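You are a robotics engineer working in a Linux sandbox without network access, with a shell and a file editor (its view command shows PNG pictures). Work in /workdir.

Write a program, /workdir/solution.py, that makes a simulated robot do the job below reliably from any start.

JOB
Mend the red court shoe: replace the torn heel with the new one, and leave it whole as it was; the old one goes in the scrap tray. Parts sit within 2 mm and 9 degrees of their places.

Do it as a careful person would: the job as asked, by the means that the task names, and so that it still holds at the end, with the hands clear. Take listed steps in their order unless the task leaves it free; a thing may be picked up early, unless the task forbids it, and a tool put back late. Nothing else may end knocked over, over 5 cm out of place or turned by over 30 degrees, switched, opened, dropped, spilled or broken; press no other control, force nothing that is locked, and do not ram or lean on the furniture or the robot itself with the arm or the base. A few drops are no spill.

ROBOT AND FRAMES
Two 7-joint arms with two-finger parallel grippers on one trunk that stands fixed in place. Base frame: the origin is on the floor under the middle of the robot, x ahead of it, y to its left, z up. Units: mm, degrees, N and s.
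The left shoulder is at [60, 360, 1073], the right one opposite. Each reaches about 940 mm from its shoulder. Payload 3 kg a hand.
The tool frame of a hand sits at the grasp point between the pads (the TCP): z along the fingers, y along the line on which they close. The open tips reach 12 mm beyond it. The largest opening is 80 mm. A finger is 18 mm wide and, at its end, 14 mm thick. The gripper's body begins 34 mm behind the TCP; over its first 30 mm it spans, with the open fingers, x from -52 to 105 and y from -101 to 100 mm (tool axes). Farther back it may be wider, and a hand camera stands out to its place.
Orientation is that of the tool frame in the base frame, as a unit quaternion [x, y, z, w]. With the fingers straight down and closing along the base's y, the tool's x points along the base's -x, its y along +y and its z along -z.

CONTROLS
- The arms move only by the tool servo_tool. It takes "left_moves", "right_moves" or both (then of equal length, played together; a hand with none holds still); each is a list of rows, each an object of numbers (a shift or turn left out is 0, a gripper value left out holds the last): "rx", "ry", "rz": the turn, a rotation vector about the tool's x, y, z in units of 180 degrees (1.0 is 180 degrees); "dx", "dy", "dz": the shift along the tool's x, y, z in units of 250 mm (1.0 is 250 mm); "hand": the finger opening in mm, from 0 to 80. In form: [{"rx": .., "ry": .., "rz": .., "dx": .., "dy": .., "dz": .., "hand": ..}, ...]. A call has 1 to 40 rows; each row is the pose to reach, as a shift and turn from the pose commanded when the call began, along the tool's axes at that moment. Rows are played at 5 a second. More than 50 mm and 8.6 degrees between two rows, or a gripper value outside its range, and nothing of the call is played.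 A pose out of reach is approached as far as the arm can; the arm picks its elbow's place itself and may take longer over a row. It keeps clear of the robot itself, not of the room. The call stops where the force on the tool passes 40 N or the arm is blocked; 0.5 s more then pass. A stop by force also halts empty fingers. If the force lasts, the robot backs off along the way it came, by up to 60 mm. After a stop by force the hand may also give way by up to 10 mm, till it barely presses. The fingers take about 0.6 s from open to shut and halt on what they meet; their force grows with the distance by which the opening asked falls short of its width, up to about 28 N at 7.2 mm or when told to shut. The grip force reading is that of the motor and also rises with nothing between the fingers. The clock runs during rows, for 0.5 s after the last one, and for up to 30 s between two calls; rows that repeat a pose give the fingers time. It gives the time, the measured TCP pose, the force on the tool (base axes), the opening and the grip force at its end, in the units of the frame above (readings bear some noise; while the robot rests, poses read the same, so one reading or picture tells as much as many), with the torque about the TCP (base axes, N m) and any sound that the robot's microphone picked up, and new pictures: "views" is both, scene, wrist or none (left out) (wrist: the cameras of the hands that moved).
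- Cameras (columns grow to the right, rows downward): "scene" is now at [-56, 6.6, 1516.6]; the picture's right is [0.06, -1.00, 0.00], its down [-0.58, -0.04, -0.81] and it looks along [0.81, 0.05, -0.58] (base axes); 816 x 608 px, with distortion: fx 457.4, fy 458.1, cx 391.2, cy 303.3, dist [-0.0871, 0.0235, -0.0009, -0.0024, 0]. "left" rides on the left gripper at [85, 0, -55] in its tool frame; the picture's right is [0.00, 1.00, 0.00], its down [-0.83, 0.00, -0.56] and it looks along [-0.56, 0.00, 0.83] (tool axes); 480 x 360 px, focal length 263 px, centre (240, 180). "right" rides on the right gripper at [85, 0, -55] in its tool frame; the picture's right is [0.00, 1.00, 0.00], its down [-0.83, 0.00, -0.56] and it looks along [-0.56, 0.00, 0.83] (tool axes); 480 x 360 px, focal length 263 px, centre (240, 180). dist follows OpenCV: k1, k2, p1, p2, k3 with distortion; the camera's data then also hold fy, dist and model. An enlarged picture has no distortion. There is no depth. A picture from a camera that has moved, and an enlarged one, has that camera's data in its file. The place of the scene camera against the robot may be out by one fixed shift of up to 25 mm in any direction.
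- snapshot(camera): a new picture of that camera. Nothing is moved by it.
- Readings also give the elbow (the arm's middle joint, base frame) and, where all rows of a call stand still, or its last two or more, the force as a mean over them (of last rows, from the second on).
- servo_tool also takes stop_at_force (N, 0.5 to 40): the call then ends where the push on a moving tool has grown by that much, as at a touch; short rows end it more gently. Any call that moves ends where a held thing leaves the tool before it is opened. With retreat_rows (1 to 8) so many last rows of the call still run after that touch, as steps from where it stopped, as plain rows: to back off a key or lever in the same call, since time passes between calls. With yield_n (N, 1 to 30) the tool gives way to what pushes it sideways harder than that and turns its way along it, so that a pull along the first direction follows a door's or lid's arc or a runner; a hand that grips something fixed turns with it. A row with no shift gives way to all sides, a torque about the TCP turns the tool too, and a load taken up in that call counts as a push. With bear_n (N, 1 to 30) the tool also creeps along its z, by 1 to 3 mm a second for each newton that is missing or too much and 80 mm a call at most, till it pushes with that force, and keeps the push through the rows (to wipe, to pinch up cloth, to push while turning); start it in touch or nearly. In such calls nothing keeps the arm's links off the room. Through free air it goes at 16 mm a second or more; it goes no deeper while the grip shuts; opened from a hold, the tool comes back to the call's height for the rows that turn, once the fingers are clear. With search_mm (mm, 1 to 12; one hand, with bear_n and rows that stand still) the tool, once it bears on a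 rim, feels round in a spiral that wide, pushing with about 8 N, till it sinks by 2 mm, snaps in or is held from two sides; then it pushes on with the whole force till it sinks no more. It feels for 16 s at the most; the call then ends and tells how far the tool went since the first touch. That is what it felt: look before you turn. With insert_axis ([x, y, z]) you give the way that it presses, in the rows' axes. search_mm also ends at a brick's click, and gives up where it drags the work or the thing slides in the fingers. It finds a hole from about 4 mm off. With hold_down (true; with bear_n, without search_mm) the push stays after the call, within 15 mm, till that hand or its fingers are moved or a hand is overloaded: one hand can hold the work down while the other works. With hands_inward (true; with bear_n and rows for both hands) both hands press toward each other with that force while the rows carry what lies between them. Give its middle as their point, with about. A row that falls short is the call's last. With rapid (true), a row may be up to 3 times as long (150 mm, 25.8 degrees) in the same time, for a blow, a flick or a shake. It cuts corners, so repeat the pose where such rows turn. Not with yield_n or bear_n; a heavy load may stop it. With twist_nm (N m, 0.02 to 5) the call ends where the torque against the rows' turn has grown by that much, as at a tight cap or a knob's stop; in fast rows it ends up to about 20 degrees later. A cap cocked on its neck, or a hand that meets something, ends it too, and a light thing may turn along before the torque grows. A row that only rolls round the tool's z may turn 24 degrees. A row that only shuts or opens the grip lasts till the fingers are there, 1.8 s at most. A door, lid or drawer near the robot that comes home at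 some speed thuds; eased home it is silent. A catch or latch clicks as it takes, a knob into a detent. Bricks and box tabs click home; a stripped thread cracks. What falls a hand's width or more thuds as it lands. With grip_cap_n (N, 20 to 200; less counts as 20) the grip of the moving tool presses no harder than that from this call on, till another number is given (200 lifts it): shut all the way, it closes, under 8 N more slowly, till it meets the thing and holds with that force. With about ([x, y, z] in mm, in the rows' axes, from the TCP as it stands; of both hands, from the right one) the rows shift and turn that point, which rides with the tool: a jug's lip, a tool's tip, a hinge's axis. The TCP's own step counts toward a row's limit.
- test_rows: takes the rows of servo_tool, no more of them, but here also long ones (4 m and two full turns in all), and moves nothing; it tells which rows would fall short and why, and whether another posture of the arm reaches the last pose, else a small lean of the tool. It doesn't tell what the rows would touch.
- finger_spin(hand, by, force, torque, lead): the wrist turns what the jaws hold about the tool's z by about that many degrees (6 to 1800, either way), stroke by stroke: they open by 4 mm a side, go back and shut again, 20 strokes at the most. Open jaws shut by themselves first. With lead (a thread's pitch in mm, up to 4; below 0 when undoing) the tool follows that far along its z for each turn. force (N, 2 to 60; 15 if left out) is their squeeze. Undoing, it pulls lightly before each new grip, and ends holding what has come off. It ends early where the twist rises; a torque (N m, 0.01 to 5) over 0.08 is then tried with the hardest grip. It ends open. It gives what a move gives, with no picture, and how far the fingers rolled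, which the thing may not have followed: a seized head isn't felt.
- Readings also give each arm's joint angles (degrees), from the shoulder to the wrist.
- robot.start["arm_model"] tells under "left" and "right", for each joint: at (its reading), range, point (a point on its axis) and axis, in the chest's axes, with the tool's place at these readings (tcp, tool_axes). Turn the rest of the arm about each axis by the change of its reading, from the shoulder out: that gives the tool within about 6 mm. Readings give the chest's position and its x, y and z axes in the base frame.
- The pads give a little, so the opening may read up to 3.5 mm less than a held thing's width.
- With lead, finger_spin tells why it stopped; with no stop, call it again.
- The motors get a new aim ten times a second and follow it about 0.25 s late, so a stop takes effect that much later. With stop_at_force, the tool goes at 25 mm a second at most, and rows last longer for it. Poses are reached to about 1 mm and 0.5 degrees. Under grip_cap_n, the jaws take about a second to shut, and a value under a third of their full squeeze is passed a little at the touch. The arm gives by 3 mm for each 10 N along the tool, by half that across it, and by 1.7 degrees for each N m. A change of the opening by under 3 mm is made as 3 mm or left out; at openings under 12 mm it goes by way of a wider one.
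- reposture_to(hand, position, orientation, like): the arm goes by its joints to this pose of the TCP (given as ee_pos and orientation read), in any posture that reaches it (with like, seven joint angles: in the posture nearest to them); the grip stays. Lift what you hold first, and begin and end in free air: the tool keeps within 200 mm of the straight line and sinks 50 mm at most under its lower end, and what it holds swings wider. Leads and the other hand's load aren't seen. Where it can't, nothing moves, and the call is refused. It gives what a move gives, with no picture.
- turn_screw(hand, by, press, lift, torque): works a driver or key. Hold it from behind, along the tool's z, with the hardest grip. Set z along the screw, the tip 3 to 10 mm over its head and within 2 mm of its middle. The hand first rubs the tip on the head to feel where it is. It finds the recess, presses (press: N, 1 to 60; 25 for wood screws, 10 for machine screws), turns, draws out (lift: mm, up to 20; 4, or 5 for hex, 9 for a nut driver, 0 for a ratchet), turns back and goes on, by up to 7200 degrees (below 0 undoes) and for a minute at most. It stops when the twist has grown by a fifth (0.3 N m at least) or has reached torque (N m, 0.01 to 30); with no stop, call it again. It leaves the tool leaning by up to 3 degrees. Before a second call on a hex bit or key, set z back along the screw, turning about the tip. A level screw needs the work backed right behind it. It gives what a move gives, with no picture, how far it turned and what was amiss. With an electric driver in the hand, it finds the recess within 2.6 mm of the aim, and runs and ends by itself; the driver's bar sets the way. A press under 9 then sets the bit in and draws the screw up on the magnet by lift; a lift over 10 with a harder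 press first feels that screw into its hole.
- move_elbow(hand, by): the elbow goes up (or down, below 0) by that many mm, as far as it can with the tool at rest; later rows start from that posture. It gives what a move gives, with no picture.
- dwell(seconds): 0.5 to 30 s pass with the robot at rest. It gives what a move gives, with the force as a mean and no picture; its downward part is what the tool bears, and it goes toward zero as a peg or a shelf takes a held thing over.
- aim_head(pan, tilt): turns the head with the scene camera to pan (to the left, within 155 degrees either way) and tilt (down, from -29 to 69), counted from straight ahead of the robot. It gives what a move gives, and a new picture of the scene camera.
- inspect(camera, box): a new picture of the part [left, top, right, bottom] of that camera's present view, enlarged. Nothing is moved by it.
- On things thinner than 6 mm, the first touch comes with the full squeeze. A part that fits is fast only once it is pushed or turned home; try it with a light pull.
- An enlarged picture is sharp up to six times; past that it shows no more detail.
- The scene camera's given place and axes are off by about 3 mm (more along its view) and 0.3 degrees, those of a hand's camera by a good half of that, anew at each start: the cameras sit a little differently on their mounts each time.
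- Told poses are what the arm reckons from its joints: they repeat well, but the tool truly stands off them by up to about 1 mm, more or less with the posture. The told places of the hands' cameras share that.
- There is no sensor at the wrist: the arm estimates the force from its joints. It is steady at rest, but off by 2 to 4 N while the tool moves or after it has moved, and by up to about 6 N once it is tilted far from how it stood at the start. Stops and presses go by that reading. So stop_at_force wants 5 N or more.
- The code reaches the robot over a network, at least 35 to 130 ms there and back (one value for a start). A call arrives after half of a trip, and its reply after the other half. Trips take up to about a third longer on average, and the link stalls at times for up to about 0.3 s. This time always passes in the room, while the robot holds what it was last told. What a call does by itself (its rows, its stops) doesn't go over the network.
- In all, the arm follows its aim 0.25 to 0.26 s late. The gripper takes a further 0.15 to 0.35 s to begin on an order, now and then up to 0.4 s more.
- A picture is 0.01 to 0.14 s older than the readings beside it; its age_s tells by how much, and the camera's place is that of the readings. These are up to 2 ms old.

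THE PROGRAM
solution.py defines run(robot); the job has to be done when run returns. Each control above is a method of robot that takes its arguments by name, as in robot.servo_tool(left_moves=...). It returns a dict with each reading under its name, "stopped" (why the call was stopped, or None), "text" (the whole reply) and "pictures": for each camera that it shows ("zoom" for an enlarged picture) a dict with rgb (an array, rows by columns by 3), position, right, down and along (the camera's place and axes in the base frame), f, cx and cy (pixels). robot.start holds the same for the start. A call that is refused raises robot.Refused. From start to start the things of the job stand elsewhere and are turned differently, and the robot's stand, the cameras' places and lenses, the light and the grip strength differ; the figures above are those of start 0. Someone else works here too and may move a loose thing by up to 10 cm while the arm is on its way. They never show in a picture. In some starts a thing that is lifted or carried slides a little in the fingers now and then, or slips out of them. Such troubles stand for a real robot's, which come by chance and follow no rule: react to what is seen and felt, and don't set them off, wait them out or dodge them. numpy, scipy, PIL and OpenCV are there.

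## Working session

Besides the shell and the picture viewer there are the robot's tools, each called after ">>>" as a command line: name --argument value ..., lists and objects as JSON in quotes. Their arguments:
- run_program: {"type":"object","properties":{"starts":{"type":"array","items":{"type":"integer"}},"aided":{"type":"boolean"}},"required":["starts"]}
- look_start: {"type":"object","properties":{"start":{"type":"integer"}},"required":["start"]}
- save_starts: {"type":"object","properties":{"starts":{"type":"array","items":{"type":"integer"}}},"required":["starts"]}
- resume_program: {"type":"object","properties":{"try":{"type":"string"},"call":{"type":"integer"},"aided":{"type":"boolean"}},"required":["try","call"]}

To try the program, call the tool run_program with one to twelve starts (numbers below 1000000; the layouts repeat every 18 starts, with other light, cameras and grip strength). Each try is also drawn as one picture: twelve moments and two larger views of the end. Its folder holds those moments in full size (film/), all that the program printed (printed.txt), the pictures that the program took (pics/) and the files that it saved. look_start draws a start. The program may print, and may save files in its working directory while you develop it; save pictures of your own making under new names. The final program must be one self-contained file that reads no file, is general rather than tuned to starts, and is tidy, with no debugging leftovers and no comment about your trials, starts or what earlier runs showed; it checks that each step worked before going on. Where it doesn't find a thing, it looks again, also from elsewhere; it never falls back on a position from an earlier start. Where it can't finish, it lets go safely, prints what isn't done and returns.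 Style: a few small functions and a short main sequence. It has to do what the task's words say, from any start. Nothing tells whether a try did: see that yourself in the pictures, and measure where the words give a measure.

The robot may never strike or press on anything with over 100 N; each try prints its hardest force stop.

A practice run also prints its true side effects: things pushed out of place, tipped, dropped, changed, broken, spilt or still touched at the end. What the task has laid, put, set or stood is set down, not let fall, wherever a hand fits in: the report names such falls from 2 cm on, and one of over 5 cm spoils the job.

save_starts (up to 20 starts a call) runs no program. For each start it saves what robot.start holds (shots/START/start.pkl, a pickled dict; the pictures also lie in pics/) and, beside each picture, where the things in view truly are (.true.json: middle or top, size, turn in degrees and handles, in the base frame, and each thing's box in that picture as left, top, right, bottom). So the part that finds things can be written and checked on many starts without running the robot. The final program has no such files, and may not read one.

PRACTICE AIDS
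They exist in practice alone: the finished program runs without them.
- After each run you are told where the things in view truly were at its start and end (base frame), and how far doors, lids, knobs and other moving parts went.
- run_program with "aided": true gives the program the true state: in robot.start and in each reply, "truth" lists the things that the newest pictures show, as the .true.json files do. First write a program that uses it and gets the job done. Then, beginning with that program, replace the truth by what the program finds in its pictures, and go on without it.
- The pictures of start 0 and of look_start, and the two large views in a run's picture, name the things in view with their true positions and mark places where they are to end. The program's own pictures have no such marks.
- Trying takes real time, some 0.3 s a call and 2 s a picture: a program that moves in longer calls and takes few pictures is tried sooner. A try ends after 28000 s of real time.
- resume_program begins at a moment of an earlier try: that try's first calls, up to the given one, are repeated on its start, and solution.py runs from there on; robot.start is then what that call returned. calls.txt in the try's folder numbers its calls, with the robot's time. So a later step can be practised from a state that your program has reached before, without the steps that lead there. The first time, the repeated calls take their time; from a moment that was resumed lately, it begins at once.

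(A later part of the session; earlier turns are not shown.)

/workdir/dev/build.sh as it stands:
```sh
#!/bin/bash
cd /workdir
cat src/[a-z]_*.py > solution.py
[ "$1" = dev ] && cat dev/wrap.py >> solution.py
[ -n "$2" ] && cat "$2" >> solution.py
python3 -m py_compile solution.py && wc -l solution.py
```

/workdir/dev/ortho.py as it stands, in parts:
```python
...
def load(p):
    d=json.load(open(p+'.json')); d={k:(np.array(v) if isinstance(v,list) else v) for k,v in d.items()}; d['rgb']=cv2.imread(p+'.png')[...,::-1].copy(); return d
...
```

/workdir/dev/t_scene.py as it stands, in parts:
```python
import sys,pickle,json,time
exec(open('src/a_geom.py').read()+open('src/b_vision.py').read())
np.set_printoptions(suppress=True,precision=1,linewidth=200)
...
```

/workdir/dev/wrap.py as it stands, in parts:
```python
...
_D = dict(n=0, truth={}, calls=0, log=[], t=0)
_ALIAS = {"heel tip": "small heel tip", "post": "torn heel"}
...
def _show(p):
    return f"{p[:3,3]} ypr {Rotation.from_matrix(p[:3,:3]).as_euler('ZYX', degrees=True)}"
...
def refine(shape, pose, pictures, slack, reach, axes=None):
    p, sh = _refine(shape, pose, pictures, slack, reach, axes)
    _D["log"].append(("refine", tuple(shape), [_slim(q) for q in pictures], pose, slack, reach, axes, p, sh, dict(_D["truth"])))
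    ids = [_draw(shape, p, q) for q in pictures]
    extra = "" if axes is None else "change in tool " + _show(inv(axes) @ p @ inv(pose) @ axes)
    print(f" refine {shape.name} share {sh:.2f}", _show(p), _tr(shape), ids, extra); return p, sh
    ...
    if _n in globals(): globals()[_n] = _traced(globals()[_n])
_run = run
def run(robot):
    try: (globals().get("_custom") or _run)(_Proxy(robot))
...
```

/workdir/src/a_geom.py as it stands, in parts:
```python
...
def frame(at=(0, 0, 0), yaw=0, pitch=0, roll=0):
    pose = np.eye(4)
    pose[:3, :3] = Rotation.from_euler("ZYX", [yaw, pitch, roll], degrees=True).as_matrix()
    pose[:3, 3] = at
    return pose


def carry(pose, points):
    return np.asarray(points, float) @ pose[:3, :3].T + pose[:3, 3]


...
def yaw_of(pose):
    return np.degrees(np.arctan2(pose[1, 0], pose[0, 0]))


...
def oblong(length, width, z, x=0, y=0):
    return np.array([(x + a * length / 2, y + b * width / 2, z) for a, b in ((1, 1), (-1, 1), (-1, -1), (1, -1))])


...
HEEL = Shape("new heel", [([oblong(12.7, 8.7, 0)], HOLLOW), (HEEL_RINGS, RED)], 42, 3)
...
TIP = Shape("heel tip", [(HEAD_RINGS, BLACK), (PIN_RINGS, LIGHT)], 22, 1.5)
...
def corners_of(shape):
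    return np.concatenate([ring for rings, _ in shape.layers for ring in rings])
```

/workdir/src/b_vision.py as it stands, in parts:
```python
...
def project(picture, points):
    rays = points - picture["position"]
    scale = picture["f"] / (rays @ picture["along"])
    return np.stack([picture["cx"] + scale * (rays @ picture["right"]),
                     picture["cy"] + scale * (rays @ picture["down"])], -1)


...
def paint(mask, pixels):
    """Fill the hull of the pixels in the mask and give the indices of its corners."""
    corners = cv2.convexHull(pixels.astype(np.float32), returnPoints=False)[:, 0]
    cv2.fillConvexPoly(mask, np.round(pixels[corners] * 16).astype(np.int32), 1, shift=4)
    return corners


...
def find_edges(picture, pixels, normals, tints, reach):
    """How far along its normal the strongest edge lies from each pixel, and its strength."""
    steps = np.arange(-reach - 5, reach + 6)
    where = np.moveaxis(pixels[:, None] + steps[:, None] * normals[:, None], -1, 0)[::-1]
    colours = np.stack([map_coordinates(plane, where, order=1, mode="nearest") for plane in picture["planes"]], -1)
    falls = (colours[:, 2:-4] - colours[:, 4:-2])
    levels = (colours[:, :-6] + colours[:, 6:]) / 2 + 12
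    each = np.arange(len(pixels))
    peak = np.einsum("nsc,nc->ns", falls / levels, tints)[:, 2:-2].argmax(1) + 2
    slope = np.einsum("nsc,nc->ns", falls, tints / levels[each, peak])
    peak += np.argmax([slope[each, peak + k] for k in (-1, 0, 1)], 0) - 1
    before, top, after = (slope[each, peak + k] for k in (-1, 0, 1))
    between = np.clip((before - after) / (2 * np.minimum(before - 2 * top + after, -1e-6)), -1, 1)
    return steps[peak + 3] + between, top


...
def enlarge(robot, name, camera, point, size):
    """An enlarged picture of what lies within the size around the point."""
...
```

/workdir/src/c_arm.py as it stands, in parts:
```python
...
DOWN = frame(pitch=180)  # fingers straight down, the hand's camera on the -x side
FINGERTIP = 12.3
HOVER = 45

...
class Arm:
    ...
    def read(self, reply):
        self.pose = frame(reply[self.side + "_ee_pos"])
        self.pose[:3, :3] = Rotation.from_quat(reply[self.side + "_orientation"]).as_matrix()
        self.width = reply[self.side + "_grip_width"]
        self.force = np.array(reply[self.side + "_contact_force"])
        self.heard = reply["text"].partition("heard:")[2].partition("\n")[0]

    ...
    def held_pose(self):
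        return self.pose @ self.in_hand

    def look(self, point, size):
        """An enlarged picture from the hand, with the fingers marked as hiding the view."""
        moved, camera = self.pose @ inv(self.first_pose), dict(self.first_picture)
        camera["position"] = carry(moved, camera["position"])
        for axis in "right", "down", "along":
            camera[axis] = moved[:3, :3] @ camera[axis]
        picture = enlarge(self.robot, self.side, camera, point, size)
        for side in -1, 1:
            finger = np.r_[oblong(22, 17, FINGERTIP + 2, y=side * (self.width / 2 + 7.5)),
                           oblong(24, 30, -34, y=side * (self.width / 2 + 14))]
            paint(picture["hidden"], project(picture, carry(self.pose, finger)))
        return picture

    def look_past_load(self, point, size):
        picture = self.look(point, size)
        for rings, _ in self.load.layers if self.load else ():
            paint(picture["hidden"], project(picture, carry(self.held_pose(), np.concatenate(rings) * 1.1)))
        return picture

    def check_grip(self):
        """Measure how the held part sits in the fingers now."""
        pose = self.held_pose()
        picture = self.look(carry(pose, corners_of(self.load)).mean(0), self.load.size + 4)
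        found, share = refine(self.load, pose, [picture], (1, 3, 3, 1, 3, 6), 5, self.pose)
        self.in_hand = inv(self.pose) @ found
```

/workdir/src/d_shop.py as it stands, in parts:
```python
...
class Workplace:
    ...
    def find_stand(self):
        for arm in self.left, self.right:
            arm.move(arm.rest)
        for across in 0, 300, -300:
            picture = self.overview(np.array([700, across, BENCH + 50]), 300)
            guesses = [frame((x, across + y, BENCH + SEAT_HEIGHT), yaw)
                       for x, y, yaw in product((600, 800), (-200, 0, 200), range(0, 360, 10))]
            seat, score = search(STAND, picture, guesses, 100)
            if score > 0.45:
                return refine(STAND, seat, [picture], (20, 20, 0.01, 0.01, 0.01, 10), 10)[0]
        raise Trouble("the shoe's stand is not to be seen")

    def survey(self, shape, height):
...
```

View /workdir/pics/m.png

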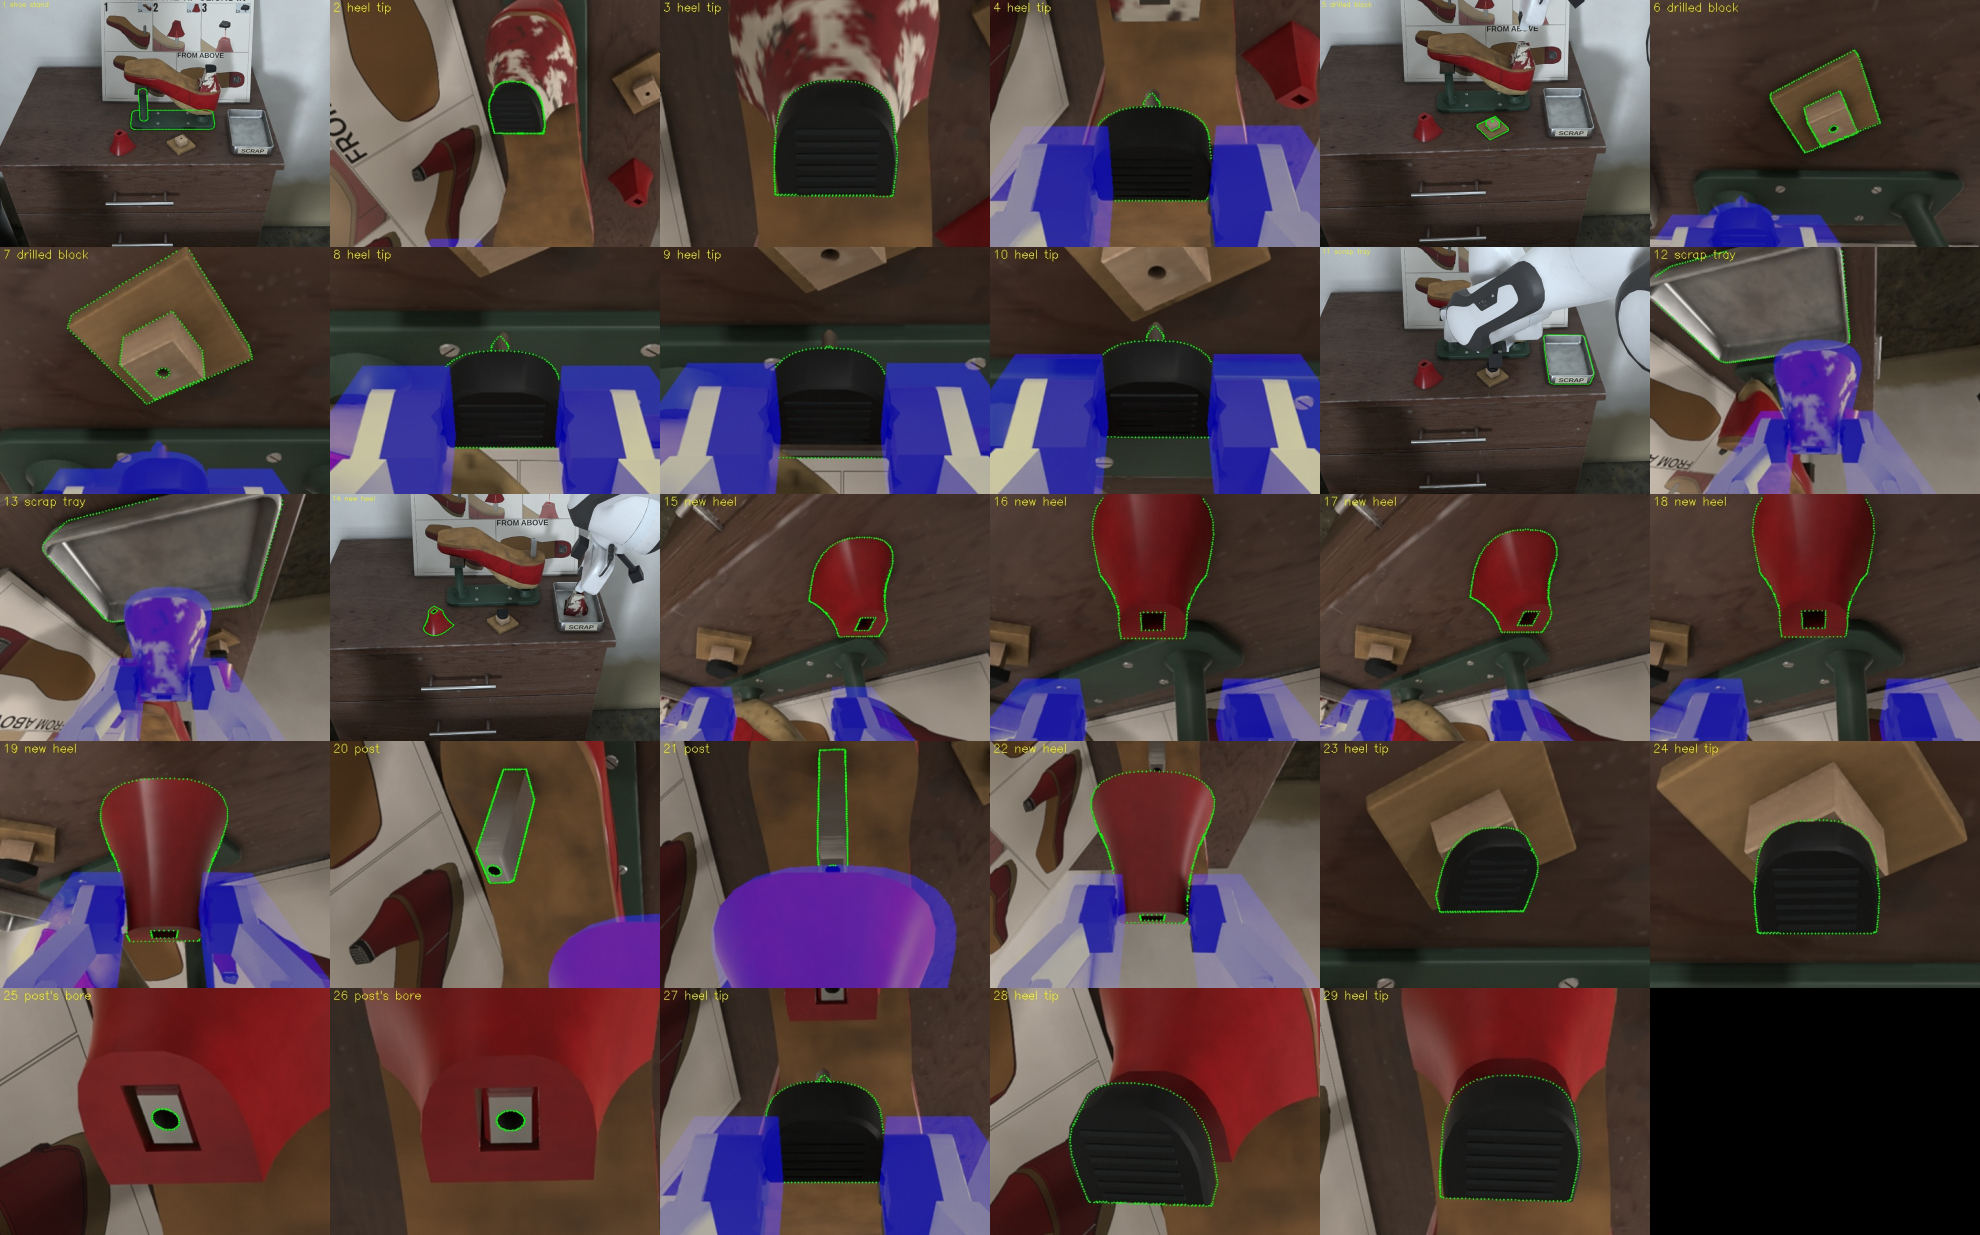

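```bash
cd /workdir; python3 - <<'E'
import pickle,numpy as np,cv2
L=pickle.load(open('runs/009_start0/log.pkl','rb'))
ims=[]
for e in L:
    if e[0]=='refine' and e[6] is not None and e[1][0]=='heel tip':
        im=e[2][0]['rgb'].astype(float); ims.append(cv2.resize(np.clip(255*(im/255)**.6,0,255).astype(np.uint8),None,fx=1.3,fy=1.3))
        print(e[2][0]['f'], e[6][:3,3], e[3][:3,3], e[9]['small heel tip'])
ims.append(np.zeros_like(ims[0]))
cv2.imwrite('pics/m.png',np.vstack([np.hstack(ims[:3]),np.hstack(ims[3:6])])[...,::-1])
E
sed -n '18,24p;96,104p' runs/009_start0/calls.txt | cut -c1-200
```

```text
705.9 [ 762.7 -123.3 1068.5] [ 762.78180472 -124.98887398 1051.58683607] {'name': 'small heel tip', 'centre': [763.0, -127.0, 1052.0], 'size': [26.0, 26.0, 20.0], 'yaw': 90.0, 'tilt': 0, 'foot_top_z': [1041.0, 1062.0], 'call': 23}
726.2 [667.4 -53.6 931.8] [668.73399586 -55.8154599  913.43071031] {'name': 'small heel tip', 'centre': [663.0, -53.0, 916.0], 'size': [26.0, 26.0, 20.0], 'yaw': 1.0, 'tilt': 1, 'foot_top_z': [905.0, 926.0], 'call': 30}
723.5 [664.3 -54.4 927.1] [665.5702922  -55.51709643 909.65177381] {'name': 'small heel tip', 'centre': [660.0, -54.0, 911.0], 'size': [26.0, 26.0, 20.0], 'yaw': 1.0, 'tilt': 1, 'foot_top_z': [900.0, 922.0], 'call': 35}
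723.5 [664.2 -53.9 926.1] [664.19065364 -54.44635018 909.43722269] {'name': 'small heel tip', 'centre': [657.0, -54.0, 911.0], 'size': [26.0, 26.0, 20.0], 'yaw': 2.0, 'tilt': 10, 'foot_top_z': [898.0, 923.0], 'call': 40}
707.3 [ 765.3 -124.1 1064.8] [ 765.28266014 -125.58300171 1047.51918417] {'name': 'small heel tip', 'centre': [765.0, -131.0, 1048.0], 'size': [26.0, 26.0, 20.0], 'yaw': 89.0, 'tilt': 2, 'foot_top_z': [1037.0, 1058.0], 'call': 103}
18 37.0 s servo_tool
19 40.8 s servo_tool
20 41.8 s servo_tool
21 43.6 s servo_tool
22 49.0 s servo_tool
23 49.1 s inspect
24 50.2 s aim_head
96 171.8 s servo_tool
97 174.0 s servo_tool
98 176.8 s servo_tool
99 181.1 s servo_tool
100 181.2 s inspect
101 182.8 s servo_tool
102 182.8 s inspect
103 182.9 s inspect
104 184.0 s servo_tool
```

View /workdir/pics/m.png

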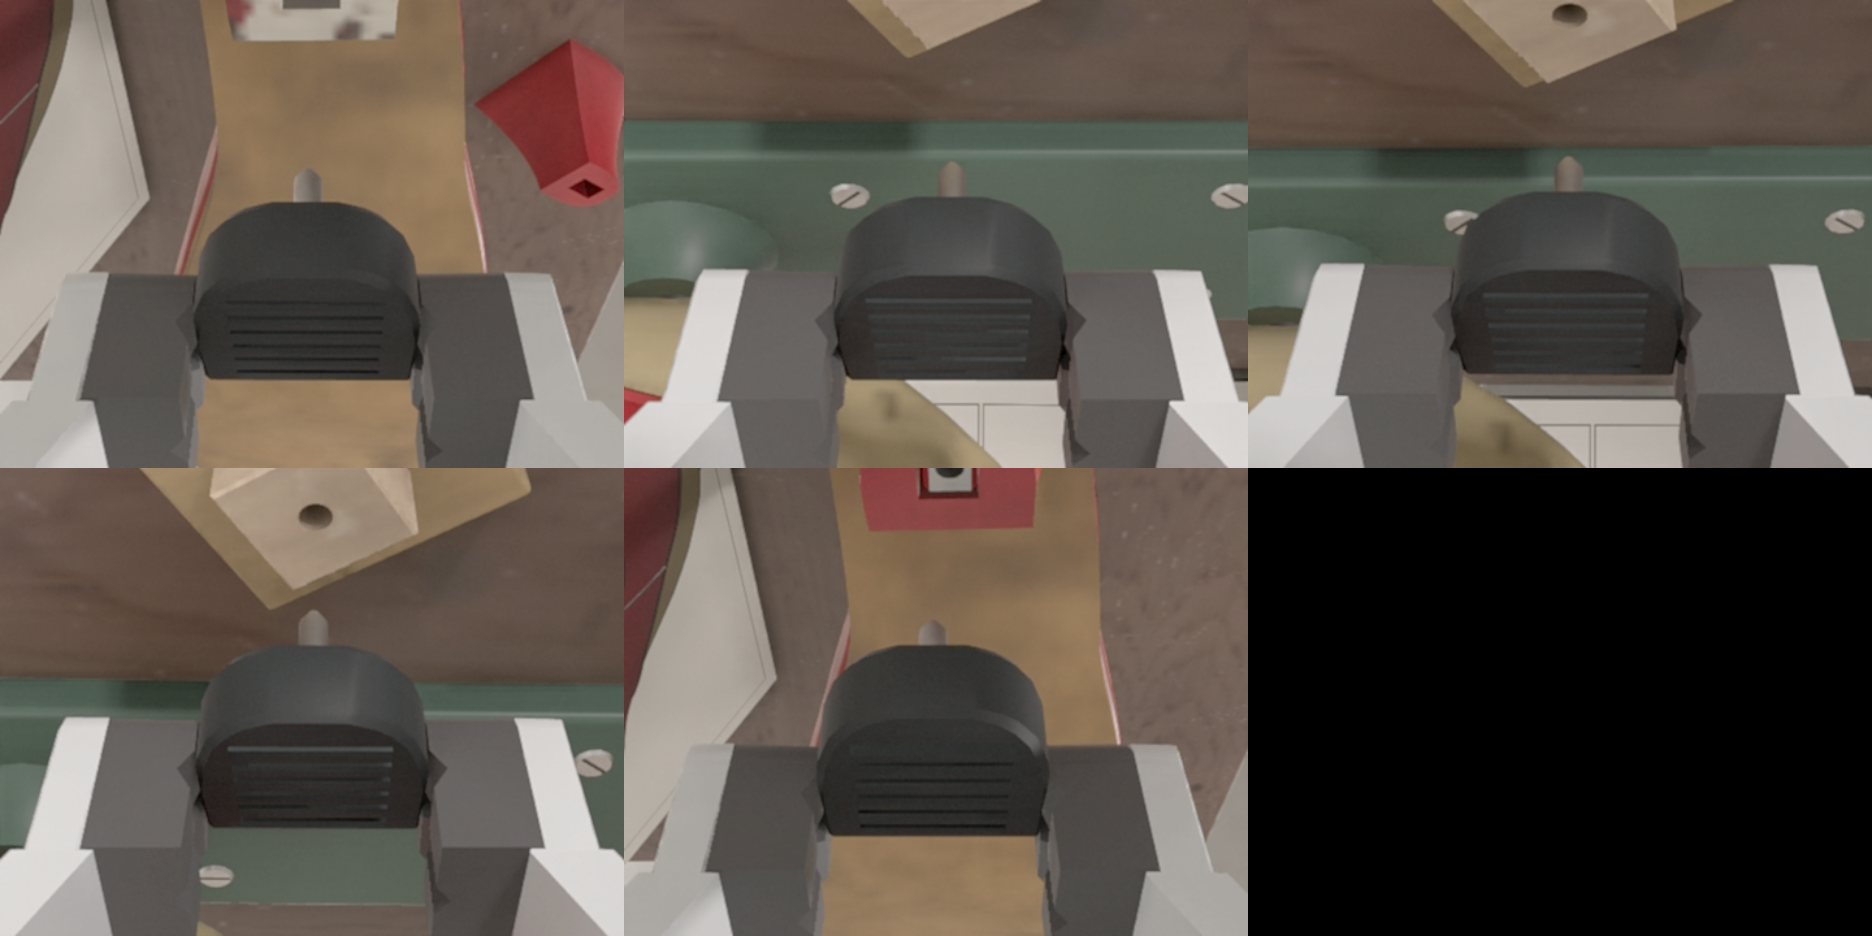

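```bash
cd /workdir; python3 - <<'E'
import pickle,numpy as np,cv2,glob
exec(''.join(open(f).read() for f in sorted(glob.glob('src/[a-z]_*.py'))))
np.set_printoptions(suppress=True,precision=3,linewidth=200)
L=pickle.load(open('runs/009_start0/log.pkl','rb'))
for e in L:
    if e[0]=='refine' and e[6] is not None:
        p=e[2][0]; H=e[6]; 
        print(e[1][0],round(yaw_of(H@DOWN)),carry(inv(H),p['position']),H[:3,:3].T@p['along'],H[:3,:3].T@p['right'],p['f'],p['cx'],p['cy'], project(p,carry(H,[0,0,8.]))) 
        c=np.array(e[9]['small heel tip' if 'tip' in e[1][0] else 'new heel']['centre'])
        print('      truth in tool',carry(inv(H),c),'fit',carry(inv(H),e[7][:3,3]))
E
```

```text
heel tip 89 [ 85.153  -1.621 -54.76 ] [-0.561  0.     0.828] [-0.001  1.    -0.001] 705.9 238.2 21.3 [249.88 271.26]
      truth in tool [ 7.136 -0.257 15.331] fit [ 2.566 -2.18  18.242]
heel tip 0 [ 83.771  -0.269 -54.593] [-0.562  0.     0.827] [ 0.  1. -0.] 726.2 253.3 14.0 [255.111 264.238]
      truth in tool [ 7.634  0.618 14.515] fit [ 2.302 -1.254 17.333]
heel tip 0 [ 83.487  -0.003 -54.475] [-0.562 -0.     0.827] [-0.  1.  0.] 723.5 247.7 10.5 [247.999 260.041]
      truth in tool [ 7.475  0.311 14.896] fit [ 0.716 -0.508 16.649]
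heel tip 1 [ 83.477  -0.222 -54.951] [-0.561  0.     0.828] [-0.  1. -0.] 723.5 242.2 -0.5 [243.831 246.52 ]
      truth in tool [ 7.828  0.035 14.784] fit [ 1.996 -0.654 17.164]
new heel -39 [ 83.7     0.711 -54.317] [-0.562  0.001  0.827] [0.002 1.    0.001] 406.8 239.5 101.5 [235.883 242.564]
      truth in tool [ 5.78   0.341 19.966] fit [-4.392  0.691  0.549]
new heel 89 [ 85.406  -1.561 -54.71 ] [-0.562  0.     0.827] [-0.     1.    -0.001] 403.7 237.2 101.3 [243.488 244.615]
      truth in tool [ 6.13  -0.196 26.105] fit [-4.067 -1.965  7.262]
heel tip 89 [ 85.358  -1.724 -54.739] [-0.561  0.002  0.827] [ 0.002  1.    -0.001] 707.3 239.5 23.7 [250.24  274.534]
      truth in tool [10.294  0.174 14.965] fit [ 4.712 -1.814 19.516]
```

```bash
cd /workdir; python3 - <<'E'
import pickle,numpy as np,cv2,glob
exec(''.join(open(f).read() for f in sorted(glob.glob('src/[a-z]_*.py'))))
np.set_printoptions(suppress=True,precision=2,linewidth=200)
class R: pass
for i in range(18):
    r=R(); r.start=pickle.load(open(f'shots/{i}/start.pkl','rb'))
    o=''
    for s in 'left','right':
        a=Arm(r,s); p=a.first_picture; H=a.pose
        M=H[:3,:3].T@np.array([p['right'],p['down'],p['along']]).T
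        N=Rotation.from_euler('y',-34.1,degrees=True).as_matrix()@np.array([[0,1,0],[-1,0,0],[0,0,1.]]).T
        o+=f" | {carry(inv(H),p['position'])} {Rotation.from_matrix(N.T@M).as_rotvec(degrees=True)} f{p['f']} {p['cx']} {p['cy']} {p.get('dist','')}"
    print(i,o)
print({k:v for k,v in p.items() if k!='rgb'})
E
```

```text
0  | [ 84.8   -0.23 -54.3 ] [-0.04 -0.01  0.05] f263.3 240.0 180.0  | [ 83.5  -0.2 -54.8] [-0.1  -0.02  0.02] f263.3 240.0 180.0 
1  | [ 85.4   -0.27 -54.5 ] [-0.2   0.1  -0.09] f263.3 240.0 180.0  | [ 86.21  -0.9  -54.83] [-0.27  0.01 -0.04] f263.3 240.0 180.0 
2  | [ 84.49  -0.01 -54.27] [-0.14  0.05  0.11] f263.3 240.0 180.0  | [ 83.4   1.2 -54.9] [-0.12  0.03  0.07] f263.3 240.0 180.0 
3  | [ 85.    -0.17 -54.4 ] [-0.12 -0.    0.04] f263.3 240.0 180.0  | [ 83.8  -0.3 -54.8] [-0.11 -0.06  0.09] f263.3 240.0 180.0 
4  | [ 85.4   0.2 -54.2] [-0.04  0.06  0.01] f263.3 240.0 180.0  | [ 86.21   1.3  -54.83] [-0.11  0.07  0.07] f263.3 240.0 180.0 
5  | [ 84.6  -0.1 -54.5] [-0.1   0.01 -0.08] f263.3 240.0 180.0  | [ 83.81   0.03 -54.53] [-0.12  0.05 -0.15] f263.3 240.0 180.0 
6  | [ 84.8  -0.1 -54.4] [-0.13 -0.04  0.02] f263.3 240.0 180.0  | [ 83.9    0.63 -54.9 ] [-0.1   0.02 -0.05] f263.3 240.0 180.0 
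7  | [ 84.89   0.33 -54.67] [-0.06  0.09  0.07] f263.3 240.0 180.0  | [ 86.1   1.  -54.6] [-0.16  0.02  0.1 ] f263.3 240.0 180.0 
8  | [ 84.9    0.33 -54.6 ] [ 0.02 -0.03  0.01] f263.3 240.0 180.0  | [ 85.61   1.5  -54.83] [-0.03 -0.1   0.07] f263.3 240.0 180.0 
9  | [ 85.4  -0.3 -54.2] [-0.22  0.02  0.07] f263.3 240.0 180.0  | [ 86.3  -0.7 -55.2] [-0.2   0.04  0.08] f263.3 240.0 180.0 
10  | [ 85.51  -0.37 -54.73] [-0.09  0.12  0.  ] f263.3 240.0 180.0  | [ 86.2  -1.2 -54.8] [-0.12  0.05  0.01] f263.3 240.0 180.0 
11  | [ 84.7   0.  -54.2] [-0.19  0.02 -0.06] f263.3 240.0 180.0  | [ 83.5    0.33 -54.5 ] [-0.13  0.05 -0.08] f263.3 240.0 180.0 
12  | [ 85.1   -0.07 -54.3 ] [-0.11  0.04 -0.05] f263.3 240.0 180.0  | [ 86.5   -1.27 -54.9 ] [-0.12 -0.01  0.01] f263.3 240.0 180.0 
13  | [ 84.4   -0.07 -54.2 ] [-0.13 -0.08 -0.05] f263.3 240.0 180.0  | [ 83.7    0.63 -55.1 ] [-0.18 -0.05 -0.05] f263.3 240.0 180.0 
14  | [ 84.6   0.  -54.6] [-0.07  0.01  0.1 ] f263.3 240.0 180.0  | [ 84.3   1.1 -54.8] [-0.03 -0.01  0.09] f263.3 240.0 180.0 
15  | [ 84.9  -0.1 -54.5] [-0.06 -0.07 -0.  ] f263.3 240.0 180.0  | [ 83.8  -0.6 -55.1] [-0.06 -0.06  0.03] f263.3 240.0 180.0 
16  | [ 85.    0.  -54.4] [-0.1   0.02  0.  ] f263.3 240.0 180.0  | [ 83.9    0.83 -55.1 ] [-0.12  0.09 -0.09] f263.3 240.0 180.0 
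17  | [ 84.9    0.23 -54.6 ] [-0.12  0.09 -0.  ] f263.3 240.0 180.0  | [ 85.51   1.7  -54.73] [-0.19  0.05  0.08] f263.3 240.0 180.0 
{'position': array([ 491.8, -326.2, 1301.5]), 'right': array([0., 1., 0.]), 'down': array([ 0.83, -0.  ,  0.56]), 'along': array([ 0.56,  0.  , -0.83]), 'f': 263.3, 'cx': 240.0, 'cy': 180.0, 'age_s': 0.092}
```

```bash
cd /workdir; python3 - <<'E'
s=open('src/c_arm.py').read()
a=s.index('    def look(self, point, size):')
s=s[:a]+'''    def look(self, point, size):
        """An enlarged picture from the hand's camera."""
        camera = dict(self.first_picture, position=carry(self.pose, CAMERA))
        for axis in "right", "down", "along":
            camera[axis] = (self.pose @ inv(self.first_pose))[:3, :3] @ camera[axis]
        return dict(enlarge(self.robot, self.side, camera, point, size), position=camera["position"])

    def look_past_fingers(self, point, size):
        """The same, with what the fingers and the held part cover marked as hidden."""
        picture = self.look(point, size)
        for middle in np.array([-1, 1]) * (self.width / 2 + 8):
            finger = np.r_[oblong(22, 18, FINGERTIP + 2, y=middle), oblong(24, 36, -34, y=middle * 1.3)]
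            paint(picture["hidden"], project(picture, carry(self.pose, finger)))
        if self.load:
            paint(picture["hidden"], project(picture, carry(self.held_pose(), 1.1 * corners_of(self.load))))
        return picture

    def check_grip(self):
        """Measure how the held part sits in the fingers now."""
        pose = self.held_pose()
        picture = self.look(carry(pose, corners_of(self.load)).mean(0), 0.9 * self.load.size)
        found, share = refine(self.load, pose, [picture], (2, 1.5, 3, 1, 3, 5), 5, self.pose)
        self.in_hand = inv(self.pose) @ found
'''
s=s.replace('''FINGERTIP = 12.3
''','''FINGERTIP, CAMERA = 12.3, (85, 0, -55)
''')
open('src/c_arm.py','w').write(s)
s=open('src/d_shop.py').read().replace('look_past_load','look_past_fingers')
open('src/d_shop.py','w').write(s)
s=open('src/b_vision.py').read()
s=s.replace('''    peak = np.einsum("nsc,nc->ns", falls / levels, tints)[:, 2:-2].argmax(1) + 2
''','''    strength = np.einsum("nsc,nc->ns", falls / levels, tints)[:, 2:-2]
    inside = np.einsum("nsc,nc->ns", np.log(colours[:, 2:-8] + 12), tints)
    for tint in np.unique(tints, axis=0):  # an edge counts less where its inner side lacks the layer's usual tint
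        own = (tints == tint).all(1)
        usual = np.median(inside[each, strength.argmax(1)][own])
        strength[own] *= np.exp(3 * np.minimum(inside[own] - usual, 0))
    peak = strength.argmax(1) + 2
''')
open('src/b_vision.py','w').write(s)
s=open('dev/wrap.py').read()
s=s.replace('''            return r
        return call
''','''            for arm in _D.get("arms", ()):
                if name == "inspect" and kw["camera"] == arm.side and norm(arm.pose[:3, 3] - r[arm.side + "_ee_pos"]) > .25: print("   unsettled", arm.pose[:3, 3] - r[arm.side + "_ee_pos"])
                o = arm.load and _D["truth"].get(_ALIAS.get(arm.load.name, arm.load.name))
                if o and o["call"] == _D["calls"]:
                    H = frame(r[arm.side + "_ee_pos"]); H[:3, :3] = Rotation.from_quat(r[arm.side + "_orientation"]).as_matrix()
                    v = np.r_[carry(inv(H), o["centre"]), o["tilt"], (o["yaw"] - yaw_of(H @ DOWN) + 180) % 360 - 180]
                    if norm(v - _D.get("held", 0)) > 1.6: print(f"   #{_D['calls']} t{_D['t']:.0f} HELD {arm.load.name} {v} hand z {H[2,3]:.0f}"); _D["held"] = v
            return r
        return call
''')
s=s.replace('''_run = run
''','''_init = Workplace.__init__
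def _init2(self, robot): _init(self, robot); _D["arms"] = self.left, self.right
Workplace.__init__ = _init2
_run = run
''')
s=s.replace('''"change in tool " + _show(inv(axes) @ p @ inv(pose) @ axes)''','''f"in tool {(inv(axes) @ pose)[:3,3]} -> {(inv(axes) @ p)[:3,3]}"''')
open('dev/wrap.py','w').write(s)
E
cat > dev/t_hand.py <<'E'
import sys,pickle,json,time,glob
exec(''.join(open(f).read() for f in sorted(glob.glob('src/[a-z]_*.py'))))
np.set_printoptions(suppress=True,precision=1,linewidth=200)
def full(p,clear=False):
    p=dict(p); p['planes']=np.moveaxis(cv2.GaussianBlur(p['rgb'].astype(np.float32),(0,0),1.3),-1,0)
    if clear: p['hidden']=0*p['hidden']
    return p
def ypr(p): return Rotation.from_matrix(p[:3,:3]).as_euler('ZYX',degrees=True)
if __name__=='__main__':
  for f in sys.argv[1:]:
    for e in pickle.load(open(f,'rb')):
        if e[0]=='refine' and e[6] is not None:
            sh=TIP if 'tip' in e[1][0] else HEEL; H=e[6]; p=full(e[2][0],True); p['position']=carry(H,CAMERA)
            q,s=refine(sh,e[3],[p],(2,1.5,3,1,3,5),5,H)
            o=e[9]['small heel tip' if sh is TIP else 'new heel']
            c=carry(q,(0.25,0,-1.85) if sh is TIP else (0.7,0,-23))
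            print(sh.name,f'{s:.2f}','err',H[:3,:3].T@(c-o['centre']),ypr(q),o['yaw'],o['tilt'])
E
python3 dev/t_hand.py runs/009_start0/log.pkl; dev/build.sh dev
```

```text
heel tip 0.82 err [-6.3 -0.1  5.9] [90.8 -2.4  0.1] 90.0 0
heel tip 0.82 err [-6.9 -0.9  6.6] [ 1.5 -2.4  0.6] 1.0 1
heel tip 0.81 err [-6.7 -0.6  6.3] [ 1.8 -2.   1.2] 1.0 1
heel tip 0.79 err [-6.9 -0.3  6.4] [2.  7.5 0.5] 2.0 10
new heel 0.83 err [-1.1 -0.5  1.6] [-38.8   0.5  -0.3] -39.0 0
new heel 0.84 err [-1.1 -0.1  2.2] [88.6  4.6  0.5] 89.0 4
heel tip 0.88 err [-5.9 -0.3  6.2] [89.2 -4.8  0.1] 89.0 2
765 solution.py
```

```bash
cd /workdir; python3 - <<'E'
s=open('src/c_arm.py').read()
a=s.index('    def look(self, point, size):')
s=s[:a]+'''    def look(self, point, size):
        """An enlarged picture from the hand's camera, with the fingers marked as hiding the view."""
        camera = dict(self.first_picture, position=carry(self.pose, CAMERA))
        for axis in "right", "down", "along":
            camera[axis] = (self.pose @ inv(self.first_pose))[:3, :3] @ camera[axis]
        picture = dict(enlarge(self.robot, self.side, camera, point, size), position=camera["position"])
        for middle in np.array([-1, 1]) * (self.width / 2 + 7.5):
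            finger = np.r_[oblong(21, 17, FINGERTIP + 1, y=middle), oblong(24, 32, -34, y=middle + 7.5 * np.sign(middle))]
            paint(picture["hidden"], project(picture, carry(self.pose, finger)))
        return picture

    def look_past_load(self, point, size):
        picture = self.look(point, size)
        if self.load:
            paint(picture["hidden"], project(picture, carry(self.held_pose(), 1.1 * corners_of(self.load))))
        return picture

    def check_grip(self):
        """Measure how the held part sits in the fingers now."""
        pose = self.held_pose()
        picture = self.look(carry(pose, corners_of(self.load)).mean(0), 0.9 * self.load.size)
        found, share = refine(self.load, pose, [picture], (0.3, 1.5, 3, 1, 2, 5), 5, self.pose)
        self.in_hand = inv(self.pose) @ found
'''
open('src/c_arm.py','w').write(s)
s=open('src/d_shop.py').read().replace('look_past_fingers','look_past_load')
open('src/d_shop.py','w').write(s)
E
dev/build.sh dev
```

```text
765 solution.py
```

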